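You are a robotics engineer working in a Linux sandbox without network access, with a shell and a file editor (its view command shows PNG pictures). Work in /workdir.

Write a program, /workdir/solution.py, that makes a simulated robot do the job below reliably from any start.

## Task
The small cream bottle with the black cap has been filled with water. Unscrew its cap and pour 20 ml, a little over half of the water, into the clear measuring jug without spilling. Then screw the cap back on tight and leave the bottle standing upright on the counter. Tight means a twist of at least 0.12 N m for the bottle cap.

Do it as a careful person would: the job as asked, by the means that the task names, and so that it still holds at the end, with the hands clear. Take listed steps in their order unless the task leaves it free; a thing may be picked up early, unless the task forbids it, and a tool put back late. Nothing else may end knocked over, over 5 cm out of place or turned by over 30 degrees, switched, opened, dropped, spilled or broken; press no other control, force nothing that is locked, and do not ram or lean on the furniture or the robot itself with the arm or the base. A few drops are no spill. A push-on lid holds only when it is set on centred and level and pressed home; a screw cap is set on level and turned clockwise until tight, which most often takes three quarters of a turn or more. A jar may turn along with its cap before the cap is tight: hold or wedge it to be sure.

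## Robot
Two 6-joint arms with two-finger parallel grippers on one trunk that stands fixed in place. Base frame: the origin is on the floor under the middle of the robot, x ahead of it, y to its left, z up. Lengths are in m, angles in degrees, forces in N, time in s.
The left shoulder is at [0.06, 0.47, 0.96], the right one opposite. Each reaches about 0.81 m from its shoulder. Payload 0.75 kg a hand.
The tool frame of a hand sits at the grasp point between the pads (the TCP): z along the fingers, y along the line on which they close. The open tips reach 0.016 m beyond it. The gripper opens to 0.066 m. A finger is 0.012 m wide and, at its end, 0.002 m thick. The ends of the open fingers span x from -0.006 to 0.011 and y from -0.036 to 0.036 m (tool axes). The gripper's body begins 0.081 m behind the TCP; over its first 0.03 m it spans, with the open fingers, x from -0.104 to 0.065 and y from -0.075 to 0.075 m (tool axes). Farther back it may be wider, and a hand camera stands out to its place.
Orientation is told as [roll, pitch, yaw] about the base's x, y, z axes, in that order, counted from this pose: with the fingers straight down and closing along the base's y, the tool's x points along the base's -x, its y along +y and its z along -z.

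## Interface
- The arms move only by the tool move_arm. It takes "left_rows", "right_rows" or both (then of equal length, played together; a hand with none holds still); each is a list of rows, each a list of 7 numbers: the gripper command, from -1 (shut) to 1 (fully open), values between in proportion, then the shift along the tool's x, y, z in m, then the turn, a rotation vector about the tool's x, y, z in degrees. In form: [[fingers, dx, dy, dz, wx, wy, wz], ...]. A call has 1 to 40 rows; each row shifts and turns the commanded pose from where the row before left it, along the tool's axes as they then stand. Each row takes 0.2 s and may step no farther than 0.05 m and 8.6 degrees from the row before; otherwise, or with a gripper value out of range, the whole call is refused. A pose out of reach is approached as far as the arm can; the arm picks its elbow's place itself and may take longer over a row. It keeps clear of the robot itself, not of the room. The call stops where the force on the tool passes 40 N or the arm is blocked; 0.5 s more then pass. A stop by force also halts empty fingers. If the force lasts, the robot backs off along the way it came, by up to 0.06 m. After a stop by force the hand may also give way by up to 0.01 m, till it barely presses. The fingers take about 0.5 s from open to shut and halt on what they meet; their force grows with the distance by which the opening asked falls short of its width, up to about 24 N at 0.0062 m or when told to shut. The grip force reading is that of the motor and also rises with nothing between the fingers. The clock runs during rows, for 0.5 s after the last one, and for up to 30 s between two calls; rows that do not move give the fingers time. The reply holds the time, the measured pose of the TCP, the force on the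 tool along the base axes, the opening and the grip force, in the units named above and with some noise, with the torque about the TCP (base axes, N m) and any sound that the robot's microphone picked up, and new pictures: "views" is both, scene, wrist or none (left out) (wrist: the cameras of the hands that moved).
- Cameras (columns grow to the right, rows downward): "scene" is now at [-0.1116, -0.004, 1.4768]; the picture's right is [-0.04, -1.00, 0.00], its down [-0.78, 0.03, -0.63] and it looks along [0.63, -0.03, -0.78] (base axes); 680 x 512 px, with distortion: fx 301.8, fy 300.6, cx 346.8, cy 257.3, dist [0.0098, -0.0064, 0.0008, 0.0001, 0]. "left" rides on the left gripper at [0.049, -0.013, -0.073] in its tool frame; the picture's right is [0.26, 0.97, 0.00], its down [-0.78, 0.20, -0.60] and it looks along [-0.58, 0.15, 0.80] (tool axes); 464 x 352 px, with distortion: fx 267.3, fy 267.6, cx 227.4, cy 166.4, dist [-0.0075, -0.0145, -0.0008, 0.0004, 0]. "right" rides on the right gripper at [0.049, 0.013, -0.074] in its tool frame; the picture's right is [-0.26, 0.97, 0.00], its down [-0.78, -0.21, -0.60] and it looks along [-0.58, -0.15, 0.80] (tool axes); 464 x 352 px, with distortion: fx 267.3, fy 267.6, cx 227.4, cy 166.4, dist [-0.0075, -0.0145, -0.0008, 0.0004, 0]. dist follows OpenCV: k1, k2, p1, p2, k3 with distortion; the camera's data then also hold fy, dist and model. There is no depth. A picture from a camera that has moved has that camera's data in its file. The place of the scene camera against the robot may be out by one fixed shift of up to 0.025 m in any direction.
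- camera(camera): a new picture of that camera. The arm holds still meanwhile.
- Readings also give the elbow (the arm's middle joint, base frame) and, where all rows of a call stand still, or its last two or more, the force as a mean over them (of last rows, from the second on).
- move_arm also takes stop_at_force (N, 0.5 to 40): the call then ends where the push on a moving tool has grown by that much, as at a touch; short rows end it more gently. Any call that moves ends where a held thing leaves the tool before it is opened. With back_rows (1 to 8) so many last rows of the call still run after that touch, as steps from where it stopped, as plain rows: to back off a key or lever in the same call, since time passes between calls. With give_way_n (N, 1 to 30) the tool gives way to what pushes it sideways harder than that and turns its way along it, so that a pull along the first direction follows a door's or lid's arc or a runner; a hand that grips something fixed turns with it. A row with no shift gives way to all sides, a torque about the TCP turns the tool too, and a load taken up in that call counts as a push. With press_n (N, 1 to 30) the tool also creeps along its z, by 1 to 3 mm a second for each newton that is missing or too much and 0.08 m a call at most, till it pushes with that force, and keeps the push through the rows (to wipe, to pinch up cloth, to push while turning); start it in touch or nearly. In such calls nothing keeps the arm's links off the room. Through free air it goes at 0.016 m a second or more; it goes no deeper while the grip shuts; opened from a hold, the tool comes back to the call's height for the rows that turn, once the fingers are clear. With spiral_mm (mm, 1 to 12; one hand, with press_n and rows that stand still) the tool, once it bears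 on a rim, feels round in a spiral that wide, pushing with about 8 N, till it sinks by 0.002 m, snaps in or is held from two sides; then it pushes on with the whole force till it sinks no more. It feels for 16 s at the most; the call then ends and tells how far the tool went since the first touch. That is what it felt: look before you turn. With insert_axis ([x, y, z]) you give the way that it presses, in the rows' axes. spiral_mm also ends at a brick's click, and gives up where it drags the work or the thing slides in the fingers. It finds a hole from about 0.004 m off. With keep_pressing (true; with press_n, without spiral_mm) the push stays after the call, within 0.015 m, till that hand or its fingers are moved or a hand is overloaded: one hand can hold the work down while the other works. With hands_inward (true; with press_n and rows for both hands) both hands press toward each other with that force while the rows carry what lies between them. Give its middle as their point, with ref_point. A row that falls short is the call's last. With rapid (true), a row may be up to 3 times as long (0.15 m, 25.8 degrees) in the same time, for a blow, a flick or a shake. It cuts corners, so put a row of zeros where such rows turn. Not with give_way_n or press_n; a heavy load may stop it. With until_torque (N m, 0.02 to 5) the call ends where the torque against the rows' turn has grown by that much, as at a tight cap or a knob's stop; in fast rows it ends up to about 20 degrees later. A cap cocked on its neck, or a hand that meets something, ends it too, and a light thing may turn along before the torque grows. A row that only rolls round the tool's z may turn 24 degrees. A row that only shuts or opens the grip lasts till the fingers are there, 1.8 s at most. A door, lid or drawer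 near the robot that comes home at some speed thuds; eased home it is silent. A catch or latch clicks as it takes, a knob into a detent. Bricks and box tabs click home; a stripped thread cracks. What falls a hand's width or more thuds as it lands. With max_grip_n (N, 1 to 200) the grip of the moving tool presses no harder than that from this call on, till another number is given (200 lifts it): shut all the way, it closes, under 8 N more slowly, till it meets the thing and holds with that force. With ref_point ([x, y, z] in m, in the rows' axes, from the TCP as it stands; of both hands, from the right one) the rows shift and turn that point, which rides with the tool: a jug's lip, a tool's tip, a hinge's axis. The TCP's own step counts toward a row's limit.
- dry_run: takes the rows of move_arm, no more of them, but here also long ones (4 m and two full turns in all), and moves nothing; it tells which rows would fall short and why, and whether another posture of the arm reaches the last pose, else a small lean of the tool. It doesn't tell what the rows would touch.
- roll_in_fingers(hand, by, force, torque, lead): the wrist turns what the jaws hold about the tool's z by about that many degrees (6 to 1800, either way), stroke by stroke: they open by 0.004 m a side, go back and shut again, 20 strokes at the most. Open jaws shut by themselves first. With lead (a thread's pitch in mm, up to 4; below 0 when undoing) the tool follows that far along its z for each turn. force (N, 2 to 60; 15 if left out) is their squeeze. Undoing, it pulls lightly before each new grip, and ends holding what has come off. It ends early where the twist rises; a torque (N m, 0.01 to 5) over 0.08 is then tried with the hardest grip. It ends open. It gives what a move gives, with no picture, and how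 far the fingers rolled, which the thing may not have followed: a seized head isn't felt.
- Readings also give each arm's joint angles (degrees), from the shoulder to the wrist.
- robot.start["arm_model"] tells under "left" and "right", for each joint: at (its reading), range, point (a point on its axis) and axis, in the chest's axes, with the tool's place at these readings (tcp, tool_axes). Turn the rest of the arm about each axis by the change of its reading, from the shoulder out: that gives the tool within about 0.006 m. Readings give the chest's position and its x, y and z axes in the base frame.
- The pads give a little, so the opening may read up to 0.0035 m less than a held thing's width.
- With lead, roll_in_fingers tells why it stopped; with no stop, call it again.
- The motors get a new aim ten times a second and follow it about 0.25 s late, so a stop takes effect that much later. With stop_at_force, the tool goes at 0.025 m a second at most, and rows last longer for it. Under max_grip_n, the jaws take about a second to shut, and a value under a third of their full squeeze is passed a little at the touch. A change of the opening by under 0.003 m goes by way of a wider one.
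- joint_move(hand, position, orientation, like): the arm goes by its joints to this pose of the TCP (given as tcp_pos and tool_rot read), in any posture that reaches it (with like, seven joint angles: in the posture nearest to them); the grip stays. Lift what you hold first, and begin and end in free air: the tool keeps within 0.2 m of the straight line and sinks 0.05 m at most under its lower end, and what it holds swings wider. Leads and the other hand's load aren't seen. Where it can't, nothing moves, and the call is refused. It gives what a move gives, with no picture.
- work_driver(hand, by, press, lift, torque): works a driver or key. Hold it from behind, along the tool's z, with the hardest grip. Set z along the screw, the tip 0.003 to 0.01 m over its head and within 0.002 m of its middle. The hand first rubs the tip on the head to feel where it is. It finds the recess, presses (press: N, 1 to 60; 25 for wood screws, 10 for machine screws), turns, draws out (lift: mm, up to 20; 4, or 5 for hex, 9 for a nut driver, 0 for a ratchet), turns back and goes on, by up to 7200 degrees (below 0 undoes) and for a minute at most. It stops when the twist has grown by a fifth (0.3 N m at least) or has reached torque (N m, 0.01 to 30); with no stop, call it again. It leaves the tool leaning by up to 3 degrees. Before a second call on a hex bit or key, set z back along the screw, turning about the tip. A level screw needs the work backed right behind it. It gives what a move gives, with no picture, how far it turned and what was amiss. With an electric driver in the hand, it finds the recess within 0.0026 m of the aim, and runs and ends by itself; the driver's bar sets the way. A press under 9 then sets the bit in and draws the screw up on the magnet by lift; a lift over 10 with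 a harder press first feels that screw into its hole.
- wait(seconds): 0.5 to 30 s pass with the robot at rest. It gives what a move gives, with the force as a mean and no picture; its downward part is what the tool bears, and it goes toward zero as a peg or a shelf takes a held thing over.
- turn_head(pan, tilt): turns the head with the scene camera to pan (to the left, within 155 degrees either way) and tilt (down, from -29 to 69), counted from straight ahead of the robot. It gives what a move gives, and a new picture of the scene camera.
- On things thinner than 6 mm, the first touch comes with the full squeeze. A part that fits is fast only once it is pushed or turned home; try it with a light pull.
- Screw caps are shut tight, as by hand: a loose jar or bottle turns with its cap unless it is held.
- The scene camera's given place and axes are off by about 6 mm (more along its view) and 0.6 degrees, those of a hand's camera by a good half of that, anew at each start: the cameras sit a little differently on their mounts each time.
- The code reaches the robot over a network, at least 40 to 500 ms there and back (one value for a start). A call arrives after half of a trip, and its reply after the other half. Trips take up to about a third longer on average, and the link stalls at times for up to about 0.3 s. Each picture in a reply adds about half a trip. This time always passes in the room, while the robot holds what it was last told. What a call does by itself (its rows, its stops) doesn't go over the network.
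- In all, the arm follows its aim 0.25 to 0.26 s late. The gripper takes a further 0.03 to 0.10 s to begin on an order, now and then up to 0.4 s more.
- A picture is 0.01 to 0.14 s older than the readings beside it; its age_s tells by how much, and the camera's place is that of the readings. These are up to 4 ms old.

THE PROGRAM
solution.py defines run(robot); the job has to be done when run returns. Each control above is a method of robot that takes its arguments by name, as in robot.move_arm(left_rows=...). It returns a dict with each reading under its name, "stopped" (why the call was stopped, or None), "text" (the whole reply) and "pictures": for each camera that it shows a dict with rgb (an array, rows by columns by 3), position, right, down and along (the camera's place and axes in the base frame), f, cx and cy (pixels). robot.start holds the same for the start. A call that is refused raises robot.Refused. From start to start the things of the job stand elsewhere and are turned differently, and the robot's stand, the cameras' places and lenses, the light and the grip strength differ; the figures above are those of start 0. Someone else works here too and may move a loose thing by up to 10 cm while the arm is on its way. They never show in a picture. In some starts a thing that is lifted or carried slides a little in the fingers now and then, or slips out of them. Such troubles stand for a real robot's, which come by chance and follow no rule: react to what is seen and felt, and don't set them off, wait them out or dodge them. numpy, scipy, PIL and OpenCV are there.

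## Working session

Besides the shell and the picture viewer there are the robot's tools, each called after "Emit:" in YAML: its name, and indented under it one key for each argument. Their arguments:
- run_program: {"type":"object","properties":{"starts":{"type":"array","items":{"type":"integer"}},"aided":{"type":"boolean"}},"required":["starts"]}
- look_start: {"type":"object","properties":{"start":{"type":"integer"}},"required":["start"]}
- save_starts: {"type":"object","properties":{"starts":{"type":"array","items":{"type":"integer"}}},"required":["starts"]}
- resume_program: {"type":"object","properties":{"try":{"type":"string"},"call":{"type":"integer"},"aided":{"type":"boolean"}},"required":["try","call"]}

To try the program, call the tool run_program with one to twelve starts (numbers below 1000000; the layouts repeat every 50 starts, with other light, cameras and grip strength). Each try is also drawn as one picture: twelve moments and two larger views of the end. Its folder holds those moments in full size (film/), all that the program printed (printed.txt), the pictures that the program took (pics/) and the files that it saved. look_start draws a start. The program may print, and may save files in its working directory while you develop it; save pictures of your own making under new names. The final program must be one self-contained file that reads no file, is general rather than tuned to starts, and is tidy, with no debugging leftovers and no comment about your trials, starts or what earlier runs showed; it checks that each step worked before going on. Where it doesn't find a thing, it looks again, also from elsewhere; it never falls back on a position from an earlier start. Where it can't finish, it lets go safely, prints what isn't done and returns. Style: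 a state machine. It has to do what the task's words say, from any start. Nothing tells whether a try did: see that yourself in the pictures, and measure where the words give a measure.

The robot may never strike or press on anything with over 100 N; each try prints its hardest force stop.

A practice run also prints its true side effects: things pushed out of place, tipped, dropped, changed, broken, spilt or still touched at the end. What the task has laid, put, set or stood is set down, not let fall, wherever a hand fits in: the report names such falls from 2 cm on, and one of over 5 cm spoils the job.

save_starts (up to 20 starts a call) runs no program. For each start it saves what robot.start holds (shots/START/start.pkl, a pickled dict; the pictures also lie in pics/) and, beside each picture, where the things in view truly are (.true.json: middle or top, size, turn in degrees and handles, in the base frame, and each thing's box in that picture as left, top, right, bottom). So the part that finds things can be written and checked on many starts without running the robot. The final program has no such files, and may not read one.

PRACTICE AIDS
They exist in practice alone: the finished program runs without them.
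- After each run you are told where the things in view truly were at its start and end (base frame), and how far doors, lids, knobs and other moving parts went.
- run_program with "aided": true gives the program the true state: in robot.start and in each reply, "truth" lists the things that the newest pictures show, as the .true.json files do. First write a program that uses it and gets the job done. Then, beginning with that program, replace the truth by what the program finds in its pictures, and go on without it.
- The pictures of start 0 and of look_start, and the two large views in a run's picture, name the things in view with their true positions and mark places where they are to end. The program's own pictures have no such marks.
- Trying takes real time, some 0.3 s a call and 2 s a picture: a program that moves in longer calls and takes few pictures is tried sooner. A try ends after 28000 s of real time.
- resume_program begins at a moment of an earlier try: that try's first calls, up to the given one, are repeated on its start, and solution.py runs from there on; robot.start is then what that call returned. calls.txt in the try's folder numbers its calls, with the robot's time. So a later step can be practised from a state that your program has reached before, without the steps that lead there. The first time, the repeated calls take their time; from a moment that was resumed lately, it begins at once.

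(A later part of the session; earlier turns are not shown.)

View /workdir/tmp/a.png

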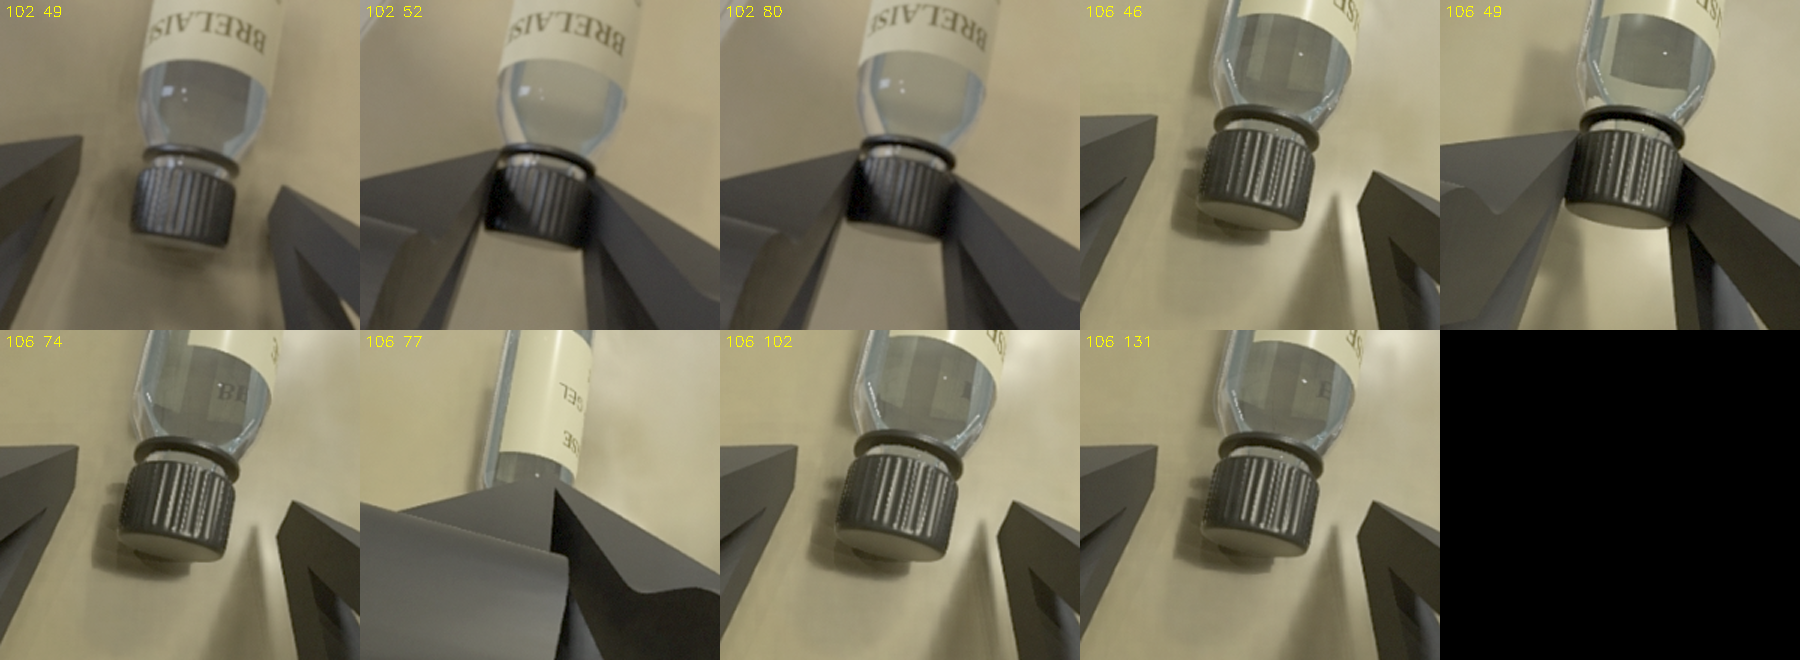

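```bash
cd /workdir; ls; wc -l src/*.py; cat src/a_geometry.py src/b_arm.py
```

```text
__pycache__
dev.py
exp.py
full.py
knock.py
pics
py
runs
shots
solution.py
spill.py
src
start0
tmp
tools_l.py
tools_m.py
  106 src/a_geometry.py
  207 src/b_arm.py
  184 src/c_view.py
  151 src/d_shapes.py
  138 src/e_counter.py
  594 src/g_job.py
 1380 total
from collections import Counter

import cv2
import numpy as np
from scipy.ndimage import gaussian_filter1d, map_coordinates
from scipy.optimize import minimize
from scipy.spatial.transform import Rotation

X, Y, Z = np.eye(3)
FINGERS_DOWN = np.diag([-1.0, 1.0, -1.0])


def unit(v):
    return v / np.linalg.norm(v, axis=-1, keepdims=True)


def turn(vector):
    """Rotation matrix of a rotation vector in degrees."""
    return cv2.Rodrigues(np.radians(np.asarray(vector, float)))[0]


def turn_vector(matrix):
    return Rotation.from_matrix(matrix).as_rotvec(degrees=True)


def angle_between(a, b):
    return np.degrees(np.arctan2(np.linalg.norm(np.cross(a, b)), np.dot(a, b)))


def swing(a, b):
    """The shortest rotation that takes direction a to direction b."""
    axis = np.cross(a, b)
    size = np.linalg.norm(axis)
    return turn(axis / size * angle_between(a, b)) if size > 1e-9 else np.eye(3)


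class Pose:
    """A rigid transform; `@` applies it to another pose or to points."""

    def __init__(self, p=(0, 0, 0), R=np.eye(3)):
        self.p, self.R = np.array(p, float), np.array(R, float)

    def __matmul__(self, other):
        if isinstance(other, Pose):
            return Pose(self.p + self.R @ other.p, self.R @ other.R)
        return np.asarray(other) @ self.R.T + self.p

    @property
    def inv(self):
        return Pose(-self.R.T @ self.p, self.R.T)

    @property
    def axis(self):
        return self.R[:, 2]

    def shifted(self, by):
        return Pose(self.p + by, self.R)

    def toward(self, other, part):
        spin = turn_vector(self.R.T @ other.R)
        return Pose(self.p + part * (other.p - self.p), self.R @ turn(part * spin))


class Kinematics:
    """Forward and inverse kinematics of one arm, from the robot's own arm model."""

    JOINTS = [0, 1, 3, 4, 5, 6]

    def __init__(self, model, chest):
        def pick(key):
            return np.array(model[key], float)[self.JOINTS]

        self.zero, self.limits = pick("at"), pick("range")
        self.points, self.axes = chest @ pick("point"), unit(pick("axis") @ chest.R.T)
        tool_axes = Rotation.from_matrix(np.array(model["tool_axes"]).T).as_matrix()
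        self.tool = chest @ Pose(model["tcp"], tool_axes)
        self.shoulder = self.points[1]
        self.clockwise = np.sign(self.axes[5] @ self.tool.axis)

    def solve(self, joints):
        """The tool's pose and the Jacobian (m and rad per rad) at these joint angles."""
        chain, points, axes = Pose(), [], []
        for point, axis, angle in zip(self.points, self.axes, joints - self.zero):
            points.append(chain @ point)
            axes.append(chain.R @ axis)
            R = turn(axis * angle)
            chain = chain @ Pose(point - R @ point, R)
        tool = chain @ self.tool
        return tool, np.hstack([np.cross(axes, tool.p - np.array(points)), axes]).T

    def forward(self, joints):
        return self.solve(joints)[0]

    def inverse(self, pose, seed):
        """Joint angles near the seed that give this pose, or None if it is out of reach."""
        joints = np.array(seed, float)
        weight = np.array([1, 1, 1, 0.2, 0.2, 0.2])
        for _ in range(60):
            tool, jacobian = self.solve(joints)
            error = weight * np.r_[pose.p - tool.p, np.radians(turn_vector(pose.R @ tool.R.T))]
            if np.linalg.norm(error) < 2e-5:
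                break
            J = weight[:, None] * jacobian
            step = np.degrees(np.linalg.solve(J.T @ J + 2e-5 * np.eye(6), J.T @ error))
            joints = np.clip(joints + step * min(1, 20 / np.abs(step).max()), *self.limits.T)
        return joints if np.linalg.norm(error) < 1e-3 else None


class Setback(Exception):
    """A step did not work."""


class Arm:
    """One arm: keeps track of the commanded pose and turns goals into rows."""

    # How readily each joint is used for a fine correction (degrees).
    NIMBLE = np.array([2.0, 0.25, 0.6, 2.0, 2.0, 4.0])
    # Friction is greater upward than downward, so a joint rests a little off its band's middle.
    EASE = np.array([0.0, 0.25, 0.1, 0.0, 0.0, 0.0])

    def __init__(self, job, side):
        self.job, self.side = job, side
        start = job.reading
        chest = Pose(start["chest position"], np.array(start["chest axes"]).T)
        self.kin = Kinematics(start["arm_model"][side], chest)
        self.aim = self.pose
        self.grip, self.mount_share = 1.0, 0.4
        self.sag = np.array([0.0, -0.4, 0.0, 0.0, 0.0, 0.0])
        self.raised = self.facing(self.kin.shoulder + [0.22, 0, 0.19], 0)
        self.parking = self.facing(self.kin.shoulder + [0.42, 0, 0.17], 88)
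        self.given_mount = self.mount = self.pose.inv @ View(start["pictures"][side]).pose

    def read(self, name):
        return np.array(self.job.reading[f"{self.side}_{name}"], float)

    @property
    def pose(self):
        R = Rotation.from_euler("xyz", self.read("tool_rot"), degrees=True).as_matrix()
        return Pose(self.read("tcp_pos"), R @ FINGERS_DOWN)

    @property
    def joints(self):
        return self.read("joint angles")[Kinematics.JOINTS]

    @property
    def twist(self):
        """How far the last joint has rolled the tool clockwise."""
        return self.kin.clockwise * self.joints[5]

    @property
    def gap(self):
        return float(self.read("finger_gap"))

    @property
    def holds(self):
        return self.grip == -1 and self.gap > 0.012

    def look(self):
        """A new picture of the hand's camera, placed in the tool frame."""
        view = View(self.job.call("camera", camera=self.side)["pictures"][self.side], self.mount)
        for finger in finger_solids(self.gap):
            view.hide(finger)
        return view

    def calibrate(self):
        """Find where the hand's camera really sits; the fingers have to be open and empty."""
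        mount, share = calibrate_mount(self.look().picture, self.given_mount, self.gap)
        if share > self.mount_share:
            self.mount, self.mount_share = mount, share

    def facing(self, point, lean, yaw=0.0):
        """A tool pose that leans out from straight down, turned by yaw out of the arm's own plane."""
        out = point - self.kin.shoulder
        heading = np.degrees(np.arctan2(out[1], out[0])) + yaw
        return Pose(point, turn(heading * Z) @ turn(-lean * Y) @ FINGERS_DOWN)

    def reaches(self, pose):
        """Whether the arm takes this pose without being stretched out."""
        return np.linalg.norm(pose.p - 0.2 * pose.axis - self.kin.shoulder) < 0.58 and self.posture(pose) is not None

    def near(self, pose):
        """The joint angles for a pose near the present one."""
        joints = self.kin.inverse(pose, self.joints)
        if joints is None:
            raise Setback(f"a pose is out of the {self.side} arm's reach")
        return joints

    def posture(self, pose):
        """The elbow-up joint angles for a pose, with the forearm near its plane, or None."""
        wrist = pose.p - 0.2 * pose.axis - self.kin.shoulder
        heading = np.degrees(np.arctan2(wrist[1], wrist[0]))
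        plain = self.facing(pose.p, angle_between(pose.axis, -Z))
        roll = turn_vector(plain.R.T @ pose.R)[2]
        sign = self.kin.axes[0, 2]
        lean = angle_between(pose.axis, -Z)
        for seed_roll in (roll, -roll):
            joints = self.kin.inverse(pose, [sign * heading, 10, 90, 0, 80 - 1.2 * lean, -sign * seed_roll])
            if joints is not None and abs(joints[3]) < 80:
                return joints
        return None

    def play(self, poses, **options):
        rows, before = [], self.near(self.pose)
        for pose in poses:
            step = self.aim.inv @ pose
            rows.append([self.grip, *step.p.tolist(), *turn_vector(step.R).tolist()])
            self.aim = pose
        for i in range(0, len(rows), 40):
            reply = self.job.call("move_arm", **{self.side + "_rows": rows[i:i + 40]}, **options)
            if reply["stopped"]:
                self.aim = self.pose
                if "until_torque" in options and "torque" in reply["stopped"]:
                    return reply
                raise Setback(f"the {self.side} arm was stopped: {reply['stopped']}")
            if "out of reach" in reply["text"]:
                self.jump(self.pose)
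                raise Setback(f"the {self.side} arm fell short of its goal")
        self.learn_sag(before)
        return reply

    def jump(self, goal):
        """Go to a pose by the robot's own joint move, which can pass the wrist's straight position."""
        joints = self.posture(goal)
        if joints is None:
            raise Setback(f"a pose is out of the {self.side} arm's reach")
        angles = Rotation.from_matrix(goal.R @ FINGERS_DOWN).as_euler("xyz", degrees=True)
        reply = self.job.call("joint_move", hand=self.side, position=goal.p.tolist(), orientation=angles.tolist(),
                              like=np.insert(joints, 2, 0).tolist())
        self.aim = self.pose if reply["stopped"] else goal
        if reply["stopped"]:
            raise Setback(f"the {self.side} arm was stopped: {reply['stopped']}")

    def follow(self, path, step, spin, **options):
        """Move along path(0..1), easing in and out, in rows of at most this step and spin."""
        samples = [path(part) for part in np.linspace(0, 1, 13)]
        moves = [a.inv @ b for a, b in zip(samples, samples[1:])]
        need = 12 * max(max(np.linalg.norm(m.p) / step, np.linalg.norm(turn_vector(m.R)) / spin) for m in moves)
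        count = int(np.ceil(need)) + (3 if need > 2 else 1)
        speed = np.minimum(np.minimum(np.arange(count), np.arange(count)[::-1]) + 1, 3)
        poses = [path(part) for part in np.cumsum(speed) / speed.sum()]
        return self.play(poses + poses[-1:], **options)

    def line(self, goal, step=0.02, spin=6, **options):
        start = self.aim
        return self.follow(lambda part: start.toward(goal, part), step, spin, **options)

    def sweep(self, goal, step=0.04, spin=7.5, **options):
        """Go to a far pose by even motion of all joints."""
        first, last = self.near(self.aim), self.posture(goal)
        if last is None:
            raise Setback(f"a pose is out of the {self.side} arm's reach")
        if first[4] * last[4] < 0:
            return self.jump(goal)
        last = last + self.sag
        return self.follow(lambda part: self.kin.forward(first + part * (last - first)), step, spin, **options)

    @property
    def friction(self):
        """By how many degrees each joint trails its command."""
        stretch = np.linalg.norm((self.pose.p - self.kin.shoulder)[:2])
        return np.array([0.14, np.interp(stretch, [0.33, 0.6], [0.85, 1.2]), 0.42, 0.14, 0.18, 0.15])

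    def learn_sag(self, before):
        """Update the steady part of the gap between command and joint, after a free move."""
        now, aimed = (self.kin.inverse(pose, self.joints) for pose in (self.pose, self.aim))
        if now is not None and aimed is not None:
            lead, moved, friction = aimed - now, now - before, self.friction
            self.sag = np.where(np.abs(moved) > 0.3, lead - np.sign(moved) * friction,
                                np.clip(self.sag, lead - friction, lead + friction))

    def nudge(self, goal, fine=False):
        """One correction toward a near goal, leading each joint by its friction."""
        now = self.near(self.pose)
        if fine:
            tool, jacobian = self.kin.solve(now)
            weight = 1 / np.r_[[0.0005] * 3, [np.radians(0.8)] * 3]
            J = weight[:, None] * jacobian * np.radians(self.NIMBLE)
            error = weight * np.r_[goal.p - tool.p, np.radians(turn_vector(goal.R @ tool.R.T))]
            change = self.NIMBLE * np.linalg.solve(J.T @ J + np.eye(6), J.T @ error)
        else:
            change = self.near(goal) - now
        moving = np.abs(change) > [0.03, 0.2, 0.12, 0.08, 0.08, 0.3]
        self.line(self.kin.forward(now + self.sag + moving * (change + np.sign(change) * self.friction)), 0.01)

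    def rest(self):
        """Command the pose that the arm has, so that it does not creep."""
        self.line(self.kin.forward(self.near(self.pose) + self.sag + self.EASE))

    def settle(self, goal, within=0.001, tries=8):
        """Bring the measured pose to a near goal."""
        for _ in range(tries):
            miss = self.pose.inv @ goal
            off, askew = np.linalg.norm(miss.p), np.linalg.norm(turn_vector(miss.R))
            if off < within and askew < 1.2:
                break
            self.nudge(goal, fine=off < 0.003 and askew < 1.2)
        self.rest()

    def go(self, goal, within=0.002, step=0.015):
        """Move in a straight line to a goal for the measured pose."""
        if np.linalg.norm(goal.p - self.pose.p) > 0.02:
            self.line(self.kin.forward(self.near(goal) + self.sag), step)
        self.settle(goal, within)

    def roll_to(self, twist, spin=16, advance=0.0, **options):
        """Turn the last joint, and advance along the tool meanwhile."""
        start, by = self.aim, twist - self.kin.clockwise * self.near(self.aim)[5]
        return self.follow(lambda part: start @ Pose(part * advance * Z, turn(part * by * Z)), 0.01, spin, **options)

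    def fingers(self, opening, **options):
        """Set the opening in m; 0 grips with the full force."""
        self.grip = min(1.0, 2 * opening / 0.066 - 1)
        return self.play([self.aim] * 2, **options)
```

```bash
cd /workdir; cat src/g_job.py | head -520
```

```text
WANTED_ML = 20.0
ML_PER_M = 1e6 * np.pi * BORE ** 2
ML_PER_DEGREE = 1.65
BRIM_TILT, FIRST_TILT, TILT_STEP, LAST_TILT = 62.0, 79.0, 4.5, 105.0
TIGHT_TWIST = 0.27
STROKE = 165
HAND_OVER = np.array([0.285, 0.185, 1.125])
SIDE_BY_SIDE = -50
BODY_GRIP = np.array([0, 0, -0.053])
CARRY_HEIGHT, POUR_HEIGHT = 1.075, 1.045
HEAD_POSES = [(0, 50), (-25, 52), (20, 52), (-10, 64), (0, 38), (-45, 45), (40, 45)]
TRIES = 4


class Job:
    """What is known of the job, and its states; each state's method returns the name of the next.

    `closure` tells how the cap sits: shut (as found), loose, open (off, in the left hand),
    tight, or bare (given up).
    """

    def __init__(self, robot):
        self.robot, self.reading = robot, dict(robot.start)
        self.left, self.right = Arm(self, "left"), Arm(self, "right")
        self.closure, self.standing, self.pour_done = "shut", True, False
        self.tries = Counter()
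        # Where the jug's foot is and where the cap was found, and errors in seeing and reaching them.
        self.jug = self.found = None
        self.head_error, self.hand_error = 0.0, np.zeros(3)
        # The cap's pose in each tool's frame, and the left tool's lean from the bottle's axis.
        self.cap_in_hand = self.bottle_in_hand = self.lean = None
        # The poses of the cap, and of the left and right tools, when the bottle is opened.
        self.cap = self.seat = self.hold = self.held_at = None
        # The water's level at first and now, what has been poured, and the deepest tilt so far.
        self.full, self.level, self.poured, self.tilt = None, 0.061, 0.0, FIRST_TILT - TILT_STEP

    def call(self, name, **arguments):
        try:
            reply = getattr(self.robot, name)(**arguments)
        except self.robot.Refused as refusal:
            raise Setback(f"{name} was refused: {refusal}") from refusal
        self.reading.update(reply)
        return reply

    # Looking

    def scene(self, pan, tilt):
        view = View(self.call("turn_head", pan=pan, tilt=tilt)["pictures"]["scene"])
        view.pose = view.pose.shifted(self.head_error * Z)
        return view

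    def see_jug(self, head_poses):
        """Look for the jug; the known size of its foot also tells the head camera's true height."""
        for pan, tilt in head_poses:
            view = self.scene(pan, tilt)
            found = find_jug(view, self.jug)
            if found:
                foot = view.pose.p + (found[0] - view.pose.p) * JUG_FOOT / found[1]
                self.head_error += COUNTER - foot[2]
                self.jug = np.r_[foot[:2], COUNTER]
                self.note("jug", self.jug, self.head_error)
                return True
        self.note("no jug")
        return False

    def see_cap(self, cap, reach, least=0.42):
        """Where the left camera sees the cap on the bottle, given where it should be."""
        view, tool = self.left.look(), self.left.pose
        pose, share = track(view, ring_outline if self.closure == "bare" else head_outline, tool.inv @ cap, reach)
        self.note("cap", pose, share)
        if share < least:
            raise Setback("the cap is not where it should be")
        return tool @ pose

    def look_closer(self, guess):
        """The cap's pose as the left camera sees it from above this guess; None if it is not there."""
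        hand, place = self.left, Pose(guess.p)
        hand.sweep(self.cap_grasp(place, *self.choose_style(place)) @ Pose([0.05, 0, -0.11]))
        view = hand.look()
        view.pose = hand.pose @ hand.mount
        cap = find_cap_near(view, guess)
        if cap is None:
            hand.sweep(hand.raised)
        return cap

    def see_held_cap(self):
        """Note where the cap lies in the left fingers, in which it may slide."""
        tool = self.left.pose
        self.cap_in_hand = tool.inv @ self.see_cap(tool @ self.cap_in_hand, 0.006, 0.3)

    def see_neck(self, neck, reach):
        """Where the left camera sees the open bottle, as the pose that its cap has when shut."""
        view, tool = self.left.look(), self.left.pose
        if (self.cap_in_hand.inv @ tool.inv @ neck).p[2] < -0.015:
            self.cap_in_hand, _ = track(view, cap_outline, self.cap_in_hand, reach / 3, 1.0)
            self.note("own", self.cap_in_hand, _)
        view.hide(self.cap_in_hand @ CAP)
        pose, share = track(view, ring_outline, tool.inv @ neck, reach, 0.3)
        self.note("neck", self.cap_in_hand.inv @ pose, share)
        if share < 0.4:
            raise Setback("the bottle's neck is not where it should be")
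        return tool @ pose

    def see_bottle(self):
        """Note where the open bottle lies in the right fingers and the water's level; tells if both show."""
        view = self.right.look()
        bounds = (0.054, 0.064) if self.full is None else (0.013, min(0.064, self.level + 0.004))
        for reach in (0.012, 0.002):
            pose, share = fit_open_bottle(view, self.bottle_in_hand.p, self.level, reach)
            if share > 0.5:
                self.bottle_in_hand = pose
            level, clearness = find_level(view, self.bottle_in_hand, *bounds)
            if clearness > CLEAR_LEVEL:
                self.level = level
        self.note("level", level * 1000, clearness, pose, share, self.right.gap)
        if share > 0.5 and clearness > CLEAR_LEVEL:
            self.full = self.full or self.level
            return True
        return False

    def look_about(self, look, failure):
        """Repeat a look till it works, with the bottle in other places where glare or the arm spoils it."""
        if look():
            return
        over_jug = self.pouring_pose().p
        for aside in ((0, 0, 0.02), (0.03, 0.1, 0.02), (0, 0, 0.12), (0.03, -0.1, 0.02), self.hold.p - over_jug):
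            pose = self.right.facing(over_jug + aside, 90)
            if self.right.reaches(pose):
                self.right.sweep(pose, 0.025)
                if look():
                    return
        raise Setback(failure)

    # Choosing poses

    def cap_grasp(self, cap, lean=0, yaw=0):
        """The left tool's pose for gripping the cap, leaning so far from the bottle's axis."""
        middle = (cap @ MIDDLE_TO_TOP.inv).p
        across = unit(np.cross(cap.axis, -self.left.facing(middle, 0, yaw).R[:, 0] if stands(cap) else -Z))
        along = np.column_stack([np.cross(cap.axis, across), across, -cap.axis])
        return Pose(middle, along @ turn(-lean * Y)) @ Pose([0, 0, -0.009])

    def choose_style(self, cap):
        """The lean and yaw that reach the cap with least ado, and keep the hand off the jug."""
        hand = np.vstack([*finger_solids(0.05), HAND_CORNERS])
        styles = [(lean, yaw) for lean in (0, 20, 30, 40, 50) for yaw in range(-60, 61, 20) if abs(yaw) < 60 or not lean]

        def ado(style):
            points = self.cap_grasp(cap, *style) @ hand
            low = points[points[:, 2] < COUNTER + JUG_HEIGHT + 0.02]
            room = np.linalg.norm((low - self.jug)[:, :2], axis=1).min()
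            return style[0] + abs(style[1]) / 5 + 1500 * max(0, 0.135 - room)

        for style in sorted(styles if stands(cap) else [(50, 0), (65, 0), (86, 0)], key=ado):
            grasp = self.cap_grasp(cap, *style)
            if self.left.reaches(grasp) and self.left.reaches(grasp.shifted(0.06 * Z)):
                return style
        raise Setback("the bottle is out of reach")

    def high_over(self, pose):
        """A pose of the left hand from which the bottle clears the jug, as near over this one as can be."""
        inward = unit((self.left.kin.shoulder - pose.p) * [1, 1, 0])
        for pull in np.arange(0, 0.2, 0.02):
            high = Pose([*(pose.p + pull * inward)[:2], CARRY_HEIGHT], pose.R)
            if self.left.reaches(high):
                break
        return high

    def pouring_pose(self):
        """The right tool's pose, still upright, from which the tipped mouth comes over the jug's middle."""
        mouth = np.r_[(self.jug - self.hand_error)[:2], POUR_HEIGHT]
        tipped = turn(-90 * Z) @ self.bottle_in_hand.p * [0, 1, 1]
        for yaw in (0, 20, -20, 40, -40):
            pose = self.right.facing(mouth, 90, yaw)
            for _ in range(3):
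                pose = self.right.facing(mouth - pose.R @ tipped, 90, yaw)
            if self.right.reaches(pose) and self.right.posture(pose)[2] < 168:
                return pose
        raise Setback("the jug is out of reach")

    def choose_spot(self):
        """A bare place on the counter, clear of the jug, as near as can be to where the bottle was found."""
        self.see_jug(HEAD_POSES[:2])
        view = self.scene(*HEAD_POSES[0])
        counter = counter_colour(view)

        def drawback(foot):
            bare = bare_share(view, foot + circles([(10, 0), (30, 0), (50, 0)], 16), counter)
            crowded = max(0, 0.2 - np.linalg.norm(foot - self.jug))
            return np.linalg.norm((foot - self.found.p)[:2]) + (1 - bare) + 5 * crowded

        for foot in sorted(grid((0.12, 0.015), (0.16, 0.02), (0, 1)) + [0.39, 0.18, COUNTER], key=drawback):
            if self.left.reaches(self.cap_grasp(Pose(foot + (BOTTLE_HEIGHT + 0.08) * Z))):
                return foot
        raise Setback("there is no place for the bottle")

    # Motions that several states share

    def close_in(self, cap, backs, lean=0, yaw=0):
        """Bring the open left fingers round the cap, looking at each distance; gives the cap's pose."""
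        self.left.fingers(0.05)
        for back in backs:
            aim = cap if self.right.holds else levelled(cap)
            self.left.go(self.cap_grasp(aim, lean, yaw) @ Pose([0, 0, -back]), 0.001 + back / 25)
            cap = self.see_cap(levelled(cap), 0.006 + back / 10)
        self.cap_in_hand, self.lean = self.left.pose.inv @ cap, lean
        return cap

    def centre_on_cap(self, *backs):
        self.left.roll_to(0)
        self.cap = self.close_in(levelled(self.cap), backs)

    def grip(self, arm):
        arm.fingers(0)
        self.note("gap", arm.gap)
        if not 0.016 < arm.gap < (0.027 if arm is self.left else 0.034):
            arm.fingers(0.05)
            raise Setback(f"the {arm.side} hand missed its grip")

    def let_go(self, arm, back=0.0):
        arm.rest()
        arm.fingers(0.05 if arm is self.left else 0.066)
        if back:
            arm.line(arm.aim @ Pose([0, 0, -back]), 0.012)

    def rise(self):
        """Take the left hand up from the counter."""
        if self.left.pose.p[2] < CARRY_HEIGHT - 0.03:
            self.left.sweep(self.high_over(self.left.pose), 0.025)

    def lower(self, height):
        """Lower what the left hand holds, of this height, on a bare spot till the counter bears it."""
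        hand, grasp = self.left, self.cap_grasp(Pose(self.choose_spot() + height * Z))
        self.note("spot", grasp.p)
        hand.sweep(self.high_over(grasp), 0.025)
        hand.sweep(grasp.shifted(0.07 * Z), 0.02)
        hand.go(grasp.shifted(0.045 * Z), 0.003, 0.01)
        hand.line(hand.aim.shifted(-0.02 * Z), 0.005)
        heights = [np.inf, hand.pose.p[2]]
        for _ in range(16):
            hand.line(hand.aim.shifted(-0.004 * Z), 0.002)
            heights.append(hand.pose.p[2])
            if heights[-3] - heights[-1] < 0.0025:
                self.note("down", (hand.pose.p - grasp.p) * 1000, np.diff(heights[1:]) * 1000)
                return
        raise Setback("the counter was not felt")

    def tip(self, tilt):
        """Tip the bottle and right it at once: a short gush doses more evenly than a stream left to run dry."""
        right = self.right
        right.roll_to(-BRIM_TILT, 6)
        down = np.linspace(0, tilt - BRIM_TILT, int((tilt - BRIM_TILT) / 2) + 2)[1:]
        angles = [*down, down[-1], *np.arange(down[-1] - 3, 0, -4), 0]
        right.play([right.aim @ Pose(R=turn(-angle * Z)) for angle in angles])
        self.say(f"tilt {tilt:.1f}")
        right.roll_to(0, 6)
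        self.call("wait", seconds=1.5)

    def twist_after(self, by):
        """Roll the left hand on clockwise; gives the twist that it then exerts."""
        self.left.roll_to(self.left.twist + by, 4)
        return -self.left.read("torque") @ self.left.pose.axis

    # States

    def prepare(self):
        """Raise both hands and calibrate their cameras."""
        for arm in (self.left, self.right):
            arm.jump(arm.raised)
            arm.calibrate()
        self.right.jump(self.right.parking)
        self.right.calibrate()
        return "survey"

    def survey(self):
        """Find the jug and the bottle, which may have fallen over."""
        if not self.see_jug(HEAD_POSES):
            raise Setback("the jug was not found")
        for pan, tilt in HEAD_POSES:
            view = self.scene(pan, tilt)
            for guess in (find_standing_bottle(view), find_fallen_bottle(view)):
                cap = guess and self.look_closer(guess)
                self.note("bottle", guess, cap)
                if cap:
                    self.found, self.standing = cap, stands(cap)
                    return "withdraw" if self.standing and self.closure == "tight" else "pick_up"
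        raise Setback("the bottle was not found")

    def pick_up(self):
        """Grip the cap with the left hand and lift the bottle."""
        hand, cap = self.left, self.found
        self.see_jug(HEAD_POSES[:1])
        style = self.choose_style(levelled(cap))
        self.note("style", style)
        self.found = self.close_in(cap, (0.07, 0.03, 0), *style)
        self.grip(hand)
        self.standing = False
        hand.line(hand.aim.shifted(0.05 * Z), 0.01)
        self.see_held_cap()
        return "carry"

    def carry(self):
        """Hold the bottle upright where both hands reach it."""
        goal = self.cap_grasp(Pose(HAND_OVER), self.lean, 0 if self.lean > 20 else SIDE_BY_SIDE)
        self.rise()
        self.left.sweep(goal, 0.025)
        self.left.settle(goal, 0.003)
        self.see_held_cap()
        return "hand_over"

    def hand_over(self):
        """Take the body with the right hand, so that its camera looks through the gap in the label."""
        left, right = self.left, self.right
        left_to_right = Pose()

        def bottle():
            return left_to_right @ left.pose @ self.cap_in_hand

        def body_grasp(back):
            plain = right.facing(bottle() @ BODY_GRIP, 90)
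            return Pose(plain.p, swing(Z, bottle().axis) @ plain.R) @ Pose([0, 0, -back])

        shape = behind(shut_outline, BODY, *(self.cap_in_hand.inv @ finger for finger in finger_solids(left.gap)))
        right.sweep(body_grasp(0.12))
        for back, reach in ((0.12, 0.04), (0.085, 0.005), (0.05, 0.003)):
            right.go(body_grasp(back), 0.003)
            pose, share = track(right.look(), shape, right.pose.inv @ bottle(), reach, 4)
            if share > 0.55:
                left_to_right = right.pose @ pose @ (left.pose @ self.cap_in_hand).inv
            elif back == 0.12:
                raise Setback("the right camera does not see the cap")
            self.note("side", pose, share)
        if not self.lean:
            looks = []
            for twist in (135, 45, -45, -135):
                left.roll_to(twist)
                looks.append((right.look(), right.pose.inv @ bottle()))
            view, pose = looks[-1]
            twist = (left.twist + find_window(looks) - bearing(pose, view.pose.p) + 180) % 360 - 180
            self.note("window", twist)
            left.roll_to(np.clip(twist, -170, 170))
        right.go(body_grasp(0), 0.0015, 0.01)
        self.bottle_in_hand = right.pose.inv @ bottle()
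        self.grip(right)
        self.cap = left.pose @ self.cap_in_hand
        self.let_go(left, 0.035)
        return "regrip" if self.lean else "take_back" if self.closure == "tight" else "unscrew"

    def regrip(self):
        """Take the cap from straight above, so that the left hand can turn the bottle."""
        cap = levelled(self.cap)
        self.left.line(self.left.aim.shifted(0.03 * Z), 0.01)
        self.left.sweep(self.cap_grasp(cap, 0, SIDE_BY_SIDE) @ Pose([0, 0, -0.04]), 0.02)
        self.close_in(cap, (0.04, 0.02, 0), 0, SIDE_BY_SIDE)
        self.grip(self.left)
        self.let_go(self.right, 0.12)
        self.see_held_cap()
        return "hand_over"

    def unscrew(self):
        """Turn the cap off in one stroke, lift it, and see that the neck has stayed behind."""
        left = self.left
        self.centre_on_cap(0.03, 0.015, 0, 0)
        self.seat = left.pose
        left.roll_to(STROKE)
        self.grip(left)
        self.closure = "loose"
        left.roll_to(-STROKE, 10, -0.009)
        left.line(left.aim @ Pose([0, 0, -0.015]), 0.004)
        left.roll_to(0)
        try:
            self.see_neck(self.cap, 0.008)
        except Setback:
            left.go(self.seat)
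            raise
        self.closure = "open"
        self.hold, self.held_at = self.right.pose, self.right.pose @ self.bottle_in_hand
        left.line(left.aim @ Pose([0, 0, -0.025]), 0.01)
        self.see_bottle()
        self.held_at = self.right.pose @ self.bottle_in_hand
        return "set_cap_on" if self.pour_done else "go_to_jug"

    def go_to_jug(self):
        """Bring the bottle near the jug, and see with the head's camera where it truly is."""
        left, right = self.left, self.right

        def see_mouth():
            ring = right.pose @ self.bottle_in_hand @ RING.mean(axis=0)
            seen = find_ring(self.scene(*HEAD_POSES[1]), ring)
            if seen is not None:
                self.hand_error = seen - ring
                self.note("hand error", self.hand_error * 1000)
            return seen is not None

        left.sweep(left.facing(HAND_OVER + [-0.03, 0.2, 0.04], 0), 0.025)
        self.see_jug(HEAD_POSES[:2])
        right.sweep(self.pouring_pose().shifted(0.02 * Z), 0.025)
        self.look_about(see_mouth, "the head's camera does not see the bottle's mouth")
        return "measure"

    def measure(self):
        """Read the level in the upright bottle, and choose how far to tip it next."""
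        self.look_about(self.see_bottle, "the water's level cannot be read")
        before, self.poured = self.poured, ML_PER_M * (self.full - self.level)
        self.note("poured", self.poured)
        missing = WANTED_ML - self.poured
        self.pour_done = missing < 0.5
        if self.pour_done:
            return "come_back"
        if self.tilt > LAST_TILT:
            raise Setback("the water does not run")
        self.deeper = np.clip((0.8 * missing - 0.25 * (self.poured - before)) / ML_PER_DEGREE, 0.2, TILT_STEP)
        return "pour"

    def pour(self):
        """Make sure that the mouth comes over the jug, which may have been moved, and pour a little."""
        right = self.right
        for _ in range(4):
            goal = self.pouring_pose()
            if np.linalg.norm(goal.p - right.pose.p) > 0.04:
                right.sweep(goal, 0.025)
            if np.linalg.norm(goal.p - right.pose.p) > 0.01:
                right.go(goal, 0.004)
            self.look_about(lambda: self.see_jug(HEAD_POSES[:3]), "the jug was not found")
            if np.linalg.norm(self.pouring_pose().p - goal.p) < 0.01:
                break
        else:
            raise Setback("the jug does not stay in one place")
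        if np.linalg.norm(goal.p - right.pose.p) > 0.01:
            right.sweep(goal, 0.025)
            right.settle(goal, 0.004)
        self.tilt += self.deeper
        self.tip(self.tilt)
        return "measure"

    def come_back(self):
        """Bring the bottle and the left hand back to where the cap came off."""
        left, right = self.left, self.right
        right.sweep(self.hold, 0.025)
        self.see_bottle()
        right.go(Pose(self.held_at.p - self.hold.R @ self.bottle_in_hand.p, self.hold.R), 0.001)
        left.sweep(self.seat @ Pose([0, 0, -0.05]), 0.025)
        return "set_cap_on" if left.holds else "take_back"

    def set_cap_on(self):
        """Line the cap up over the neck and lower it; if it lands on the rim, try a little to one side."""
        left, right, neck = self.left, self.right, self.cap

        def over(lift, aside=(0, 0)):
            return Pose(neck @ [0, 0, lift] - self.seat.R @ (self.cap_in_hand.p - [*aside, 0]), self.seat.R)

        for lift, reach in ((0.045, 0.018), (0.03, 0.006)):
            left.go(over(lift), 0.001)
            neck = self.see_neck(Pose(neck.p, self.cap.R), reach)
        for aside in 0.001 * np.array([(0, 0), (0, 0), (1, 0), (-1, 0), (0, 1), (0, -1)]):
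            for reach in (0.006, 0.002):
                left.go(over(0.018), 0.0007)
                neck = self.see_neck(Pose(neck.p, self.cap.R), reach)
            left.go(over(0.015, aside), 0.0005)
            apart = left.pose.p[2] - right.pose.p[2]
            left.settle(over(0.007, aside), 0.0012, 3)
            self.note("entered", 1000 * (apart - left.pose.p[2] + right.pose.p[2]))
            if left.pose.p[2] - right.pose.p[2] < apart - 0.005:
                break
        else:
            raise Setback("the cap does not go over the neck")
        neck = self.see_neck(neck, 0.002)
        left.settle(over(0.001), 0.002, 2)
        self.cap = self.see_neck(neck, 0.002)
        return "screw_on"

    def screw_on(self):
        """The first, free part of the turn; a twist this early means that the cap sits askew."""
        left = self.left
        self.closure = "loose"
        left.roll_to(STROKE, 8, 0.004, until_torque=0.15)
        self.note("turned", left.twist)
        if left.twist < STROKE - 20:
            raise Setback("the cap jams on the neck")
        left.fingers(0.05)
        return "tighten"

    def tighten(self):
        """Turn the cap on in small steps till the twist has grown well past what is asked."""
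        left = self.left
        self.centre_on_cap(0, 0)
        left.roll_to(-STROKE)
        free = np.mean([self.twist_after(3) for _ in range(6)])
        self.grip(left)
        felt = [0, 0]
        while left.twist < STROKE and np.mean(felt[-3:]) < TIGHT_TWIST and felt[-1] < TIGHT_TWIST + 0.07:
            lately = np.mean(felt[-2:])
            felt.append(self.twist_after(10 if lately < 0.08 else 3 if lately < 0.15 else 2) - free)
        self.note("turned", left.twist, free, np.array(felt))
        if left.twist >= STROKE and np.mean(felt[-8:]) < 0.16:
            raise Setback("the cap does not take the thread")
        self.closure = "tight"
        self.let_go(left)
        return "take_back"

    def take_back(self):
        """Take the bottle from the right hand with a fresh grip of the left."""
        self.centre_on_cap(0.02, 0, 0)
        self.grip(self.left)
        self.let_go(self.right, 0.12)
        self.right.sweep(self.right.parking)
        self.see_held_cap()
        return "put_down"

    def put_down(self):
        """Stand the bottle on the counter; the hand rises only if the cap is clear of both fingers."""
        hand = self.left
        self.lower(BOTTLE_HEIGHT)
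        self.say("touch")
        cap = hand.pose @ self.cap_in_hand
        self.let_go(hand)
        cap = self.see_cap(levelled(cap), 0.014)
        if abs((hand.pose.inv @ cap).p[1]) > 0.01:
```

```bash
cd /workdir; sed -n 520,600p src/g_job.py; cat dev.py full.py knock.py exp.py
```

```text
        if abs((hand.pose.inv @ cap).p[1]) > 0.01:
            self.grip(hand)
            hand.line(hand.aim.shifted(0.05 * Z), 0.01)
            raise Setback("the cap clings to a finger")
        hand.line(hand.aim.shifted(0.06 * Z), 0.012)
        self.see_cap(levelled(cap), 0.008)
        self.standing = True
        return "withdraw"

    def withdraw(self):
        self.rise()
        self.left.sweep(self.left.raised)
        self.scene(0, 50)  # dev
        return "done"

    def give_up_cap(self):
        """Where the cap cannot be put back, lay it on the counter; the open bottle is then stood beside it."""
        if self.left.holds:
            self.left.sweep(self.left.raised, 0.025)
            if self.right.holds:
                self.right.sweep(self.right.parking, 0.025)
            self.lower(CAP_HEIGHT)
        self.let_go(self.left, 0.05)
        self.rise()
        self.closure = "bare"
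        return "come_back" if self.right.holds else "withdraw"

    def recover(self):
        """Clear the hands that hold nothing, and choose how to go on from what the others hold."""
        left, right = self.left, self.right
        self.call("wait", seconds=1)
        self.scene(0, 50)  # dev
        self.say(f"recover {left.holds} {right.holds}")
        if self.closure == "open":
            right.roll_to(0, 5)
            left.line(left.aim @ Pose([0, 0, -0.03]), 0.01)
            ways = [way for way, possible in (("go_to_jug", right.holds and not self.pour_done),
                                              ("come_back", right.holds and left.holds),
                                              ("give_up_cap", True)) if possible]
        elif right.holds:
            self.let_go(left, 0.035)
            ways = {"shut": ["regrip", "take_back"], "loose": ["unscrew", "tighten"],
                    "tight": ["take_back"], "bare": ["come_back"]}[self.closure]
        else:
            if np.linalg.norm(right.pose.p - right.parking.p) > 0.05:
                self.let_go(right, 0.08)
                right.sweep(right.parking)
            if left.holds:
                ways = ["put_down"] if self.closure == "bare" else ["carry", "put_down"]
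            else:
                self.let_go(left, 0.04)
                self.rise()
                left.sweep(left.raised)
                ways = [] if self.closure == "bare" else ["survey"]
        way = next((way for way in ways if self.tries[way] < TRIES), "done")
        self.tries[way] += 1
        return way

    def report(self):
        undone = [what for what, done in (("pouring 20 ml", self.pour_done),
                                          ("screwing the cap on tight", self.closure == "tight"),
                                          ("standing the bottle on the counter", self.standing)) if not done]
        print(f"Not done: {', '.join(undone)}." if undone else f"Done; about {self.poured:.0f} ml were poured.")


def run(robot):
    job, state, setbacks = Job(robot), "prepare", 0
    while state != "done" and setbacks < 40:
        try:
            state = getattr(job, state)()
        except Setback as setback:
            print(f"Setback in {state}: {setback}.")
            state, setbacks = "recover", setbacks + 1
        job.mark(state)
    job.report()
import pickle,sys,os,time,traceback
import numpy as np
class Rec:
    def __init__(s,robot):
        s._r=robot;s.Refused=robot.Refused;s.start=robot.start;s.log=[('start',{},robot.start)]
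    def __getattr__(s,n):
        f=getattr(s._r,n)
        def g(**k):
            r=f(**k);s.log.append((n,k,r));return r
        return g
    def save(s):
        pickle.dump(s.log,open('log.pkl','wb'))
def load(*names):
    import glob
    ns={}
    for f in sorted(glob.glob('/workdir/src/*.py')):
        exec(compile(open(f).read(),f,'exec'),ns)
    return ns
def recorded(fn):
    def run(robot):
        r=Rec(robot)
        try: fn(r)
        except Exception: traceback.print_exc(file=sys.stdout)
        finally: r.save()
    return run
import sys;sys.path.insert(0,'/workdir')
import exp,dev
@dev.recorded
def run(robot):
    exp.quiet()
    exp.NS['Job']=exp.Dev
    exp.NS['run'](robot)
import sys;sys.path.insert(0,'/workdir')
import exp,dev
from exp import *
def knock(j,seed):
    """dev: push the bottle over in a random direction, away from the sink and the edge"""
    h=j.left;rng=np.random.default_rng(seed)
    j.prepare();j.survey()
    cap=j.found;style=j.choose_style(cap)
    for k in range(200):
        a=rng.uniform(0,6.283);d=np.array([np.cos(a),np.sin(a),0]);e=cap.p+.13*d
        if .3<e[0]<.5 and e[1]<.42 and np.linalg.norm((e-j.jug)[:2])>.13: break
    g=j.cap_grasp(Pose(cap.p-.035*d),*style)
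    h.sweep(g.shifted(.06*Z));h.fingers(0.001);h.go(g,.003)
    h.line(h.aim.shifted(.075*d),.006);h.line(h.aim.shifted(.06*Z),.01);j.call('wait',seconds=4)
    h.fingers(.05);j.rise();h.sweep(h.raised)
class Stop(Exception): pass
class Short(Dev):
    def unscrew(s): s.say('STOPPED HERE',True);s.right.look();s.scene(0,50);return 'done'
@dev.recorded
def run(robot):
    exp.quiet()
    j=Short(robot);knock(j,int(abs(robot.start['left_tcp_pos'][0]*1e4)+robot.start['pictures']['scene']['f']*100))
    NS['Job']=lambda r:j
    NS['run'](robot)
import dev,pickle,sys
NS=dev.load();globals().update(NS)
np.set_printoptions(precision=4,suppress=True,linewidth=200)
KEEP=('aim','grip','sag','mount','mount_share')
def plain(x):
    if isinstance(x,Pose): return ('Pose',x.p.copy(),x.R.copy())
    if isinstance(x,np.ndarray): return x.copy()
    if isinstance(x,list): return [plain(y) for y in x]
    return x
def unplain(x):
    if isinstance(x,list): return [unplain(y) for y in x]
    return Pose(x[1],x[2]) if isinstance(x,tuple) and len(x)==3 and isinstance(x[0],str) and x[0]=='Pose' else x
def fmt(x):
    if isinstance(x,(float,np.floating)): return f'{x:.4g}'
    if isinstance(x,(list,tuple)): return '('+' '.join(fmt(y) for y in x)+')'
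    if isinstance(x,np.ndarray): return '['+' '.join(f'{y:.1f}' if np.abs(x).max()>3 else f'{y:.3f}' for y in x.ravel())+']'
    if isinstance(x,Pose): return fmt(x.p*1000)+fmt(x.axis)
    return str(x)
class Dev(Job):
    def call(s,n,**k):
        r=Job.call(s,n,**k)
        r['aims']={a.side:(a.aim.p,a.aim.R) for a in (s.left,s.right)}
        r['mounts']={a.side:(a.mount.p,a.mount.R) for a in (s.left,s.right)}
        if r['stopped']: print(len(s.robot.log)-1,n,'STOP',r['stopped'])
        w=[l for l in words(r) if not l.startswith(('time','taken','left joints','right joints','stopped'))]
        if w: print(len(s.robot.log)-1,'WORDS',w)
        return r
    def note(s,*w): print(len(s.robot.log)-1,*[fmt(x) for x in w])
    def mark(s,name):
        s.robot.log[-1][2]['job']=({k:plain(v) for k,v in vars(s).items() if k not in ('robot','reading','left','right') and not isinstance(v,View)},{a.side:{k:plain(getattr(a,k)) for k in KEEP} for a in (s.left,s.right)})
        s.say('== '+name)
    def truth(s): return {t['name']:t for t in s.reading.get('truth',[])}
    def say(s,tag,full=False):
        if not full: return print(len(s.robot.log)-1,tag,"t",s.reading["time"],*[fmt((np.array(t["centre"]),t.get("tilt"),t.get("yaw"))) for t in s.reading.get("truth",[]) if "shower" in t["name"]])
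        print(len(s.robot.log)-1,tag,'t',s.reading['time'],*[f"{a.side[0]} {fmt(a.pose.p)} {a.gap}" for a in (s.left,s.right)],*[fmt((t['name'][:7],np.array(t['centre']),t.get('tilt'),t.get('yaw'))) for t in s.reading.get('truth',[]) if 'bottle' in t['name'] or 'jug' in t['name']])
def resumed(robot,run,i,cls=Dev):
    Lg=pickle.load(open(f'/workdir/runs/{run}/log.pkl','rb'))
    st=dict(Lg[0][2])
    for n,k,r in Lg[1:i+1]: st.update(r)
    st.update({k:v for k,v in robot.start.items() if k.startswith(('left_','right_'))})
    robot.start=Lg[0][2];j=cls(robot);j.reading=st;robot.log[:]=Lg[:i+1]
    a,b=st['job']
    for k,v in a.items(): setattr(j,k,unplain(v))
    for A in (j.left,j.right):
        for k,v in b[A.side].items(): setattr(A,k,unplain(v))
    return j
def quiet(): sys.stdout=open('out.txt','w',buffering=1)
def words(r): return [l for l in r['text'].split('\n') if not l.startswith(('left_','right_','chest','head'))]
```

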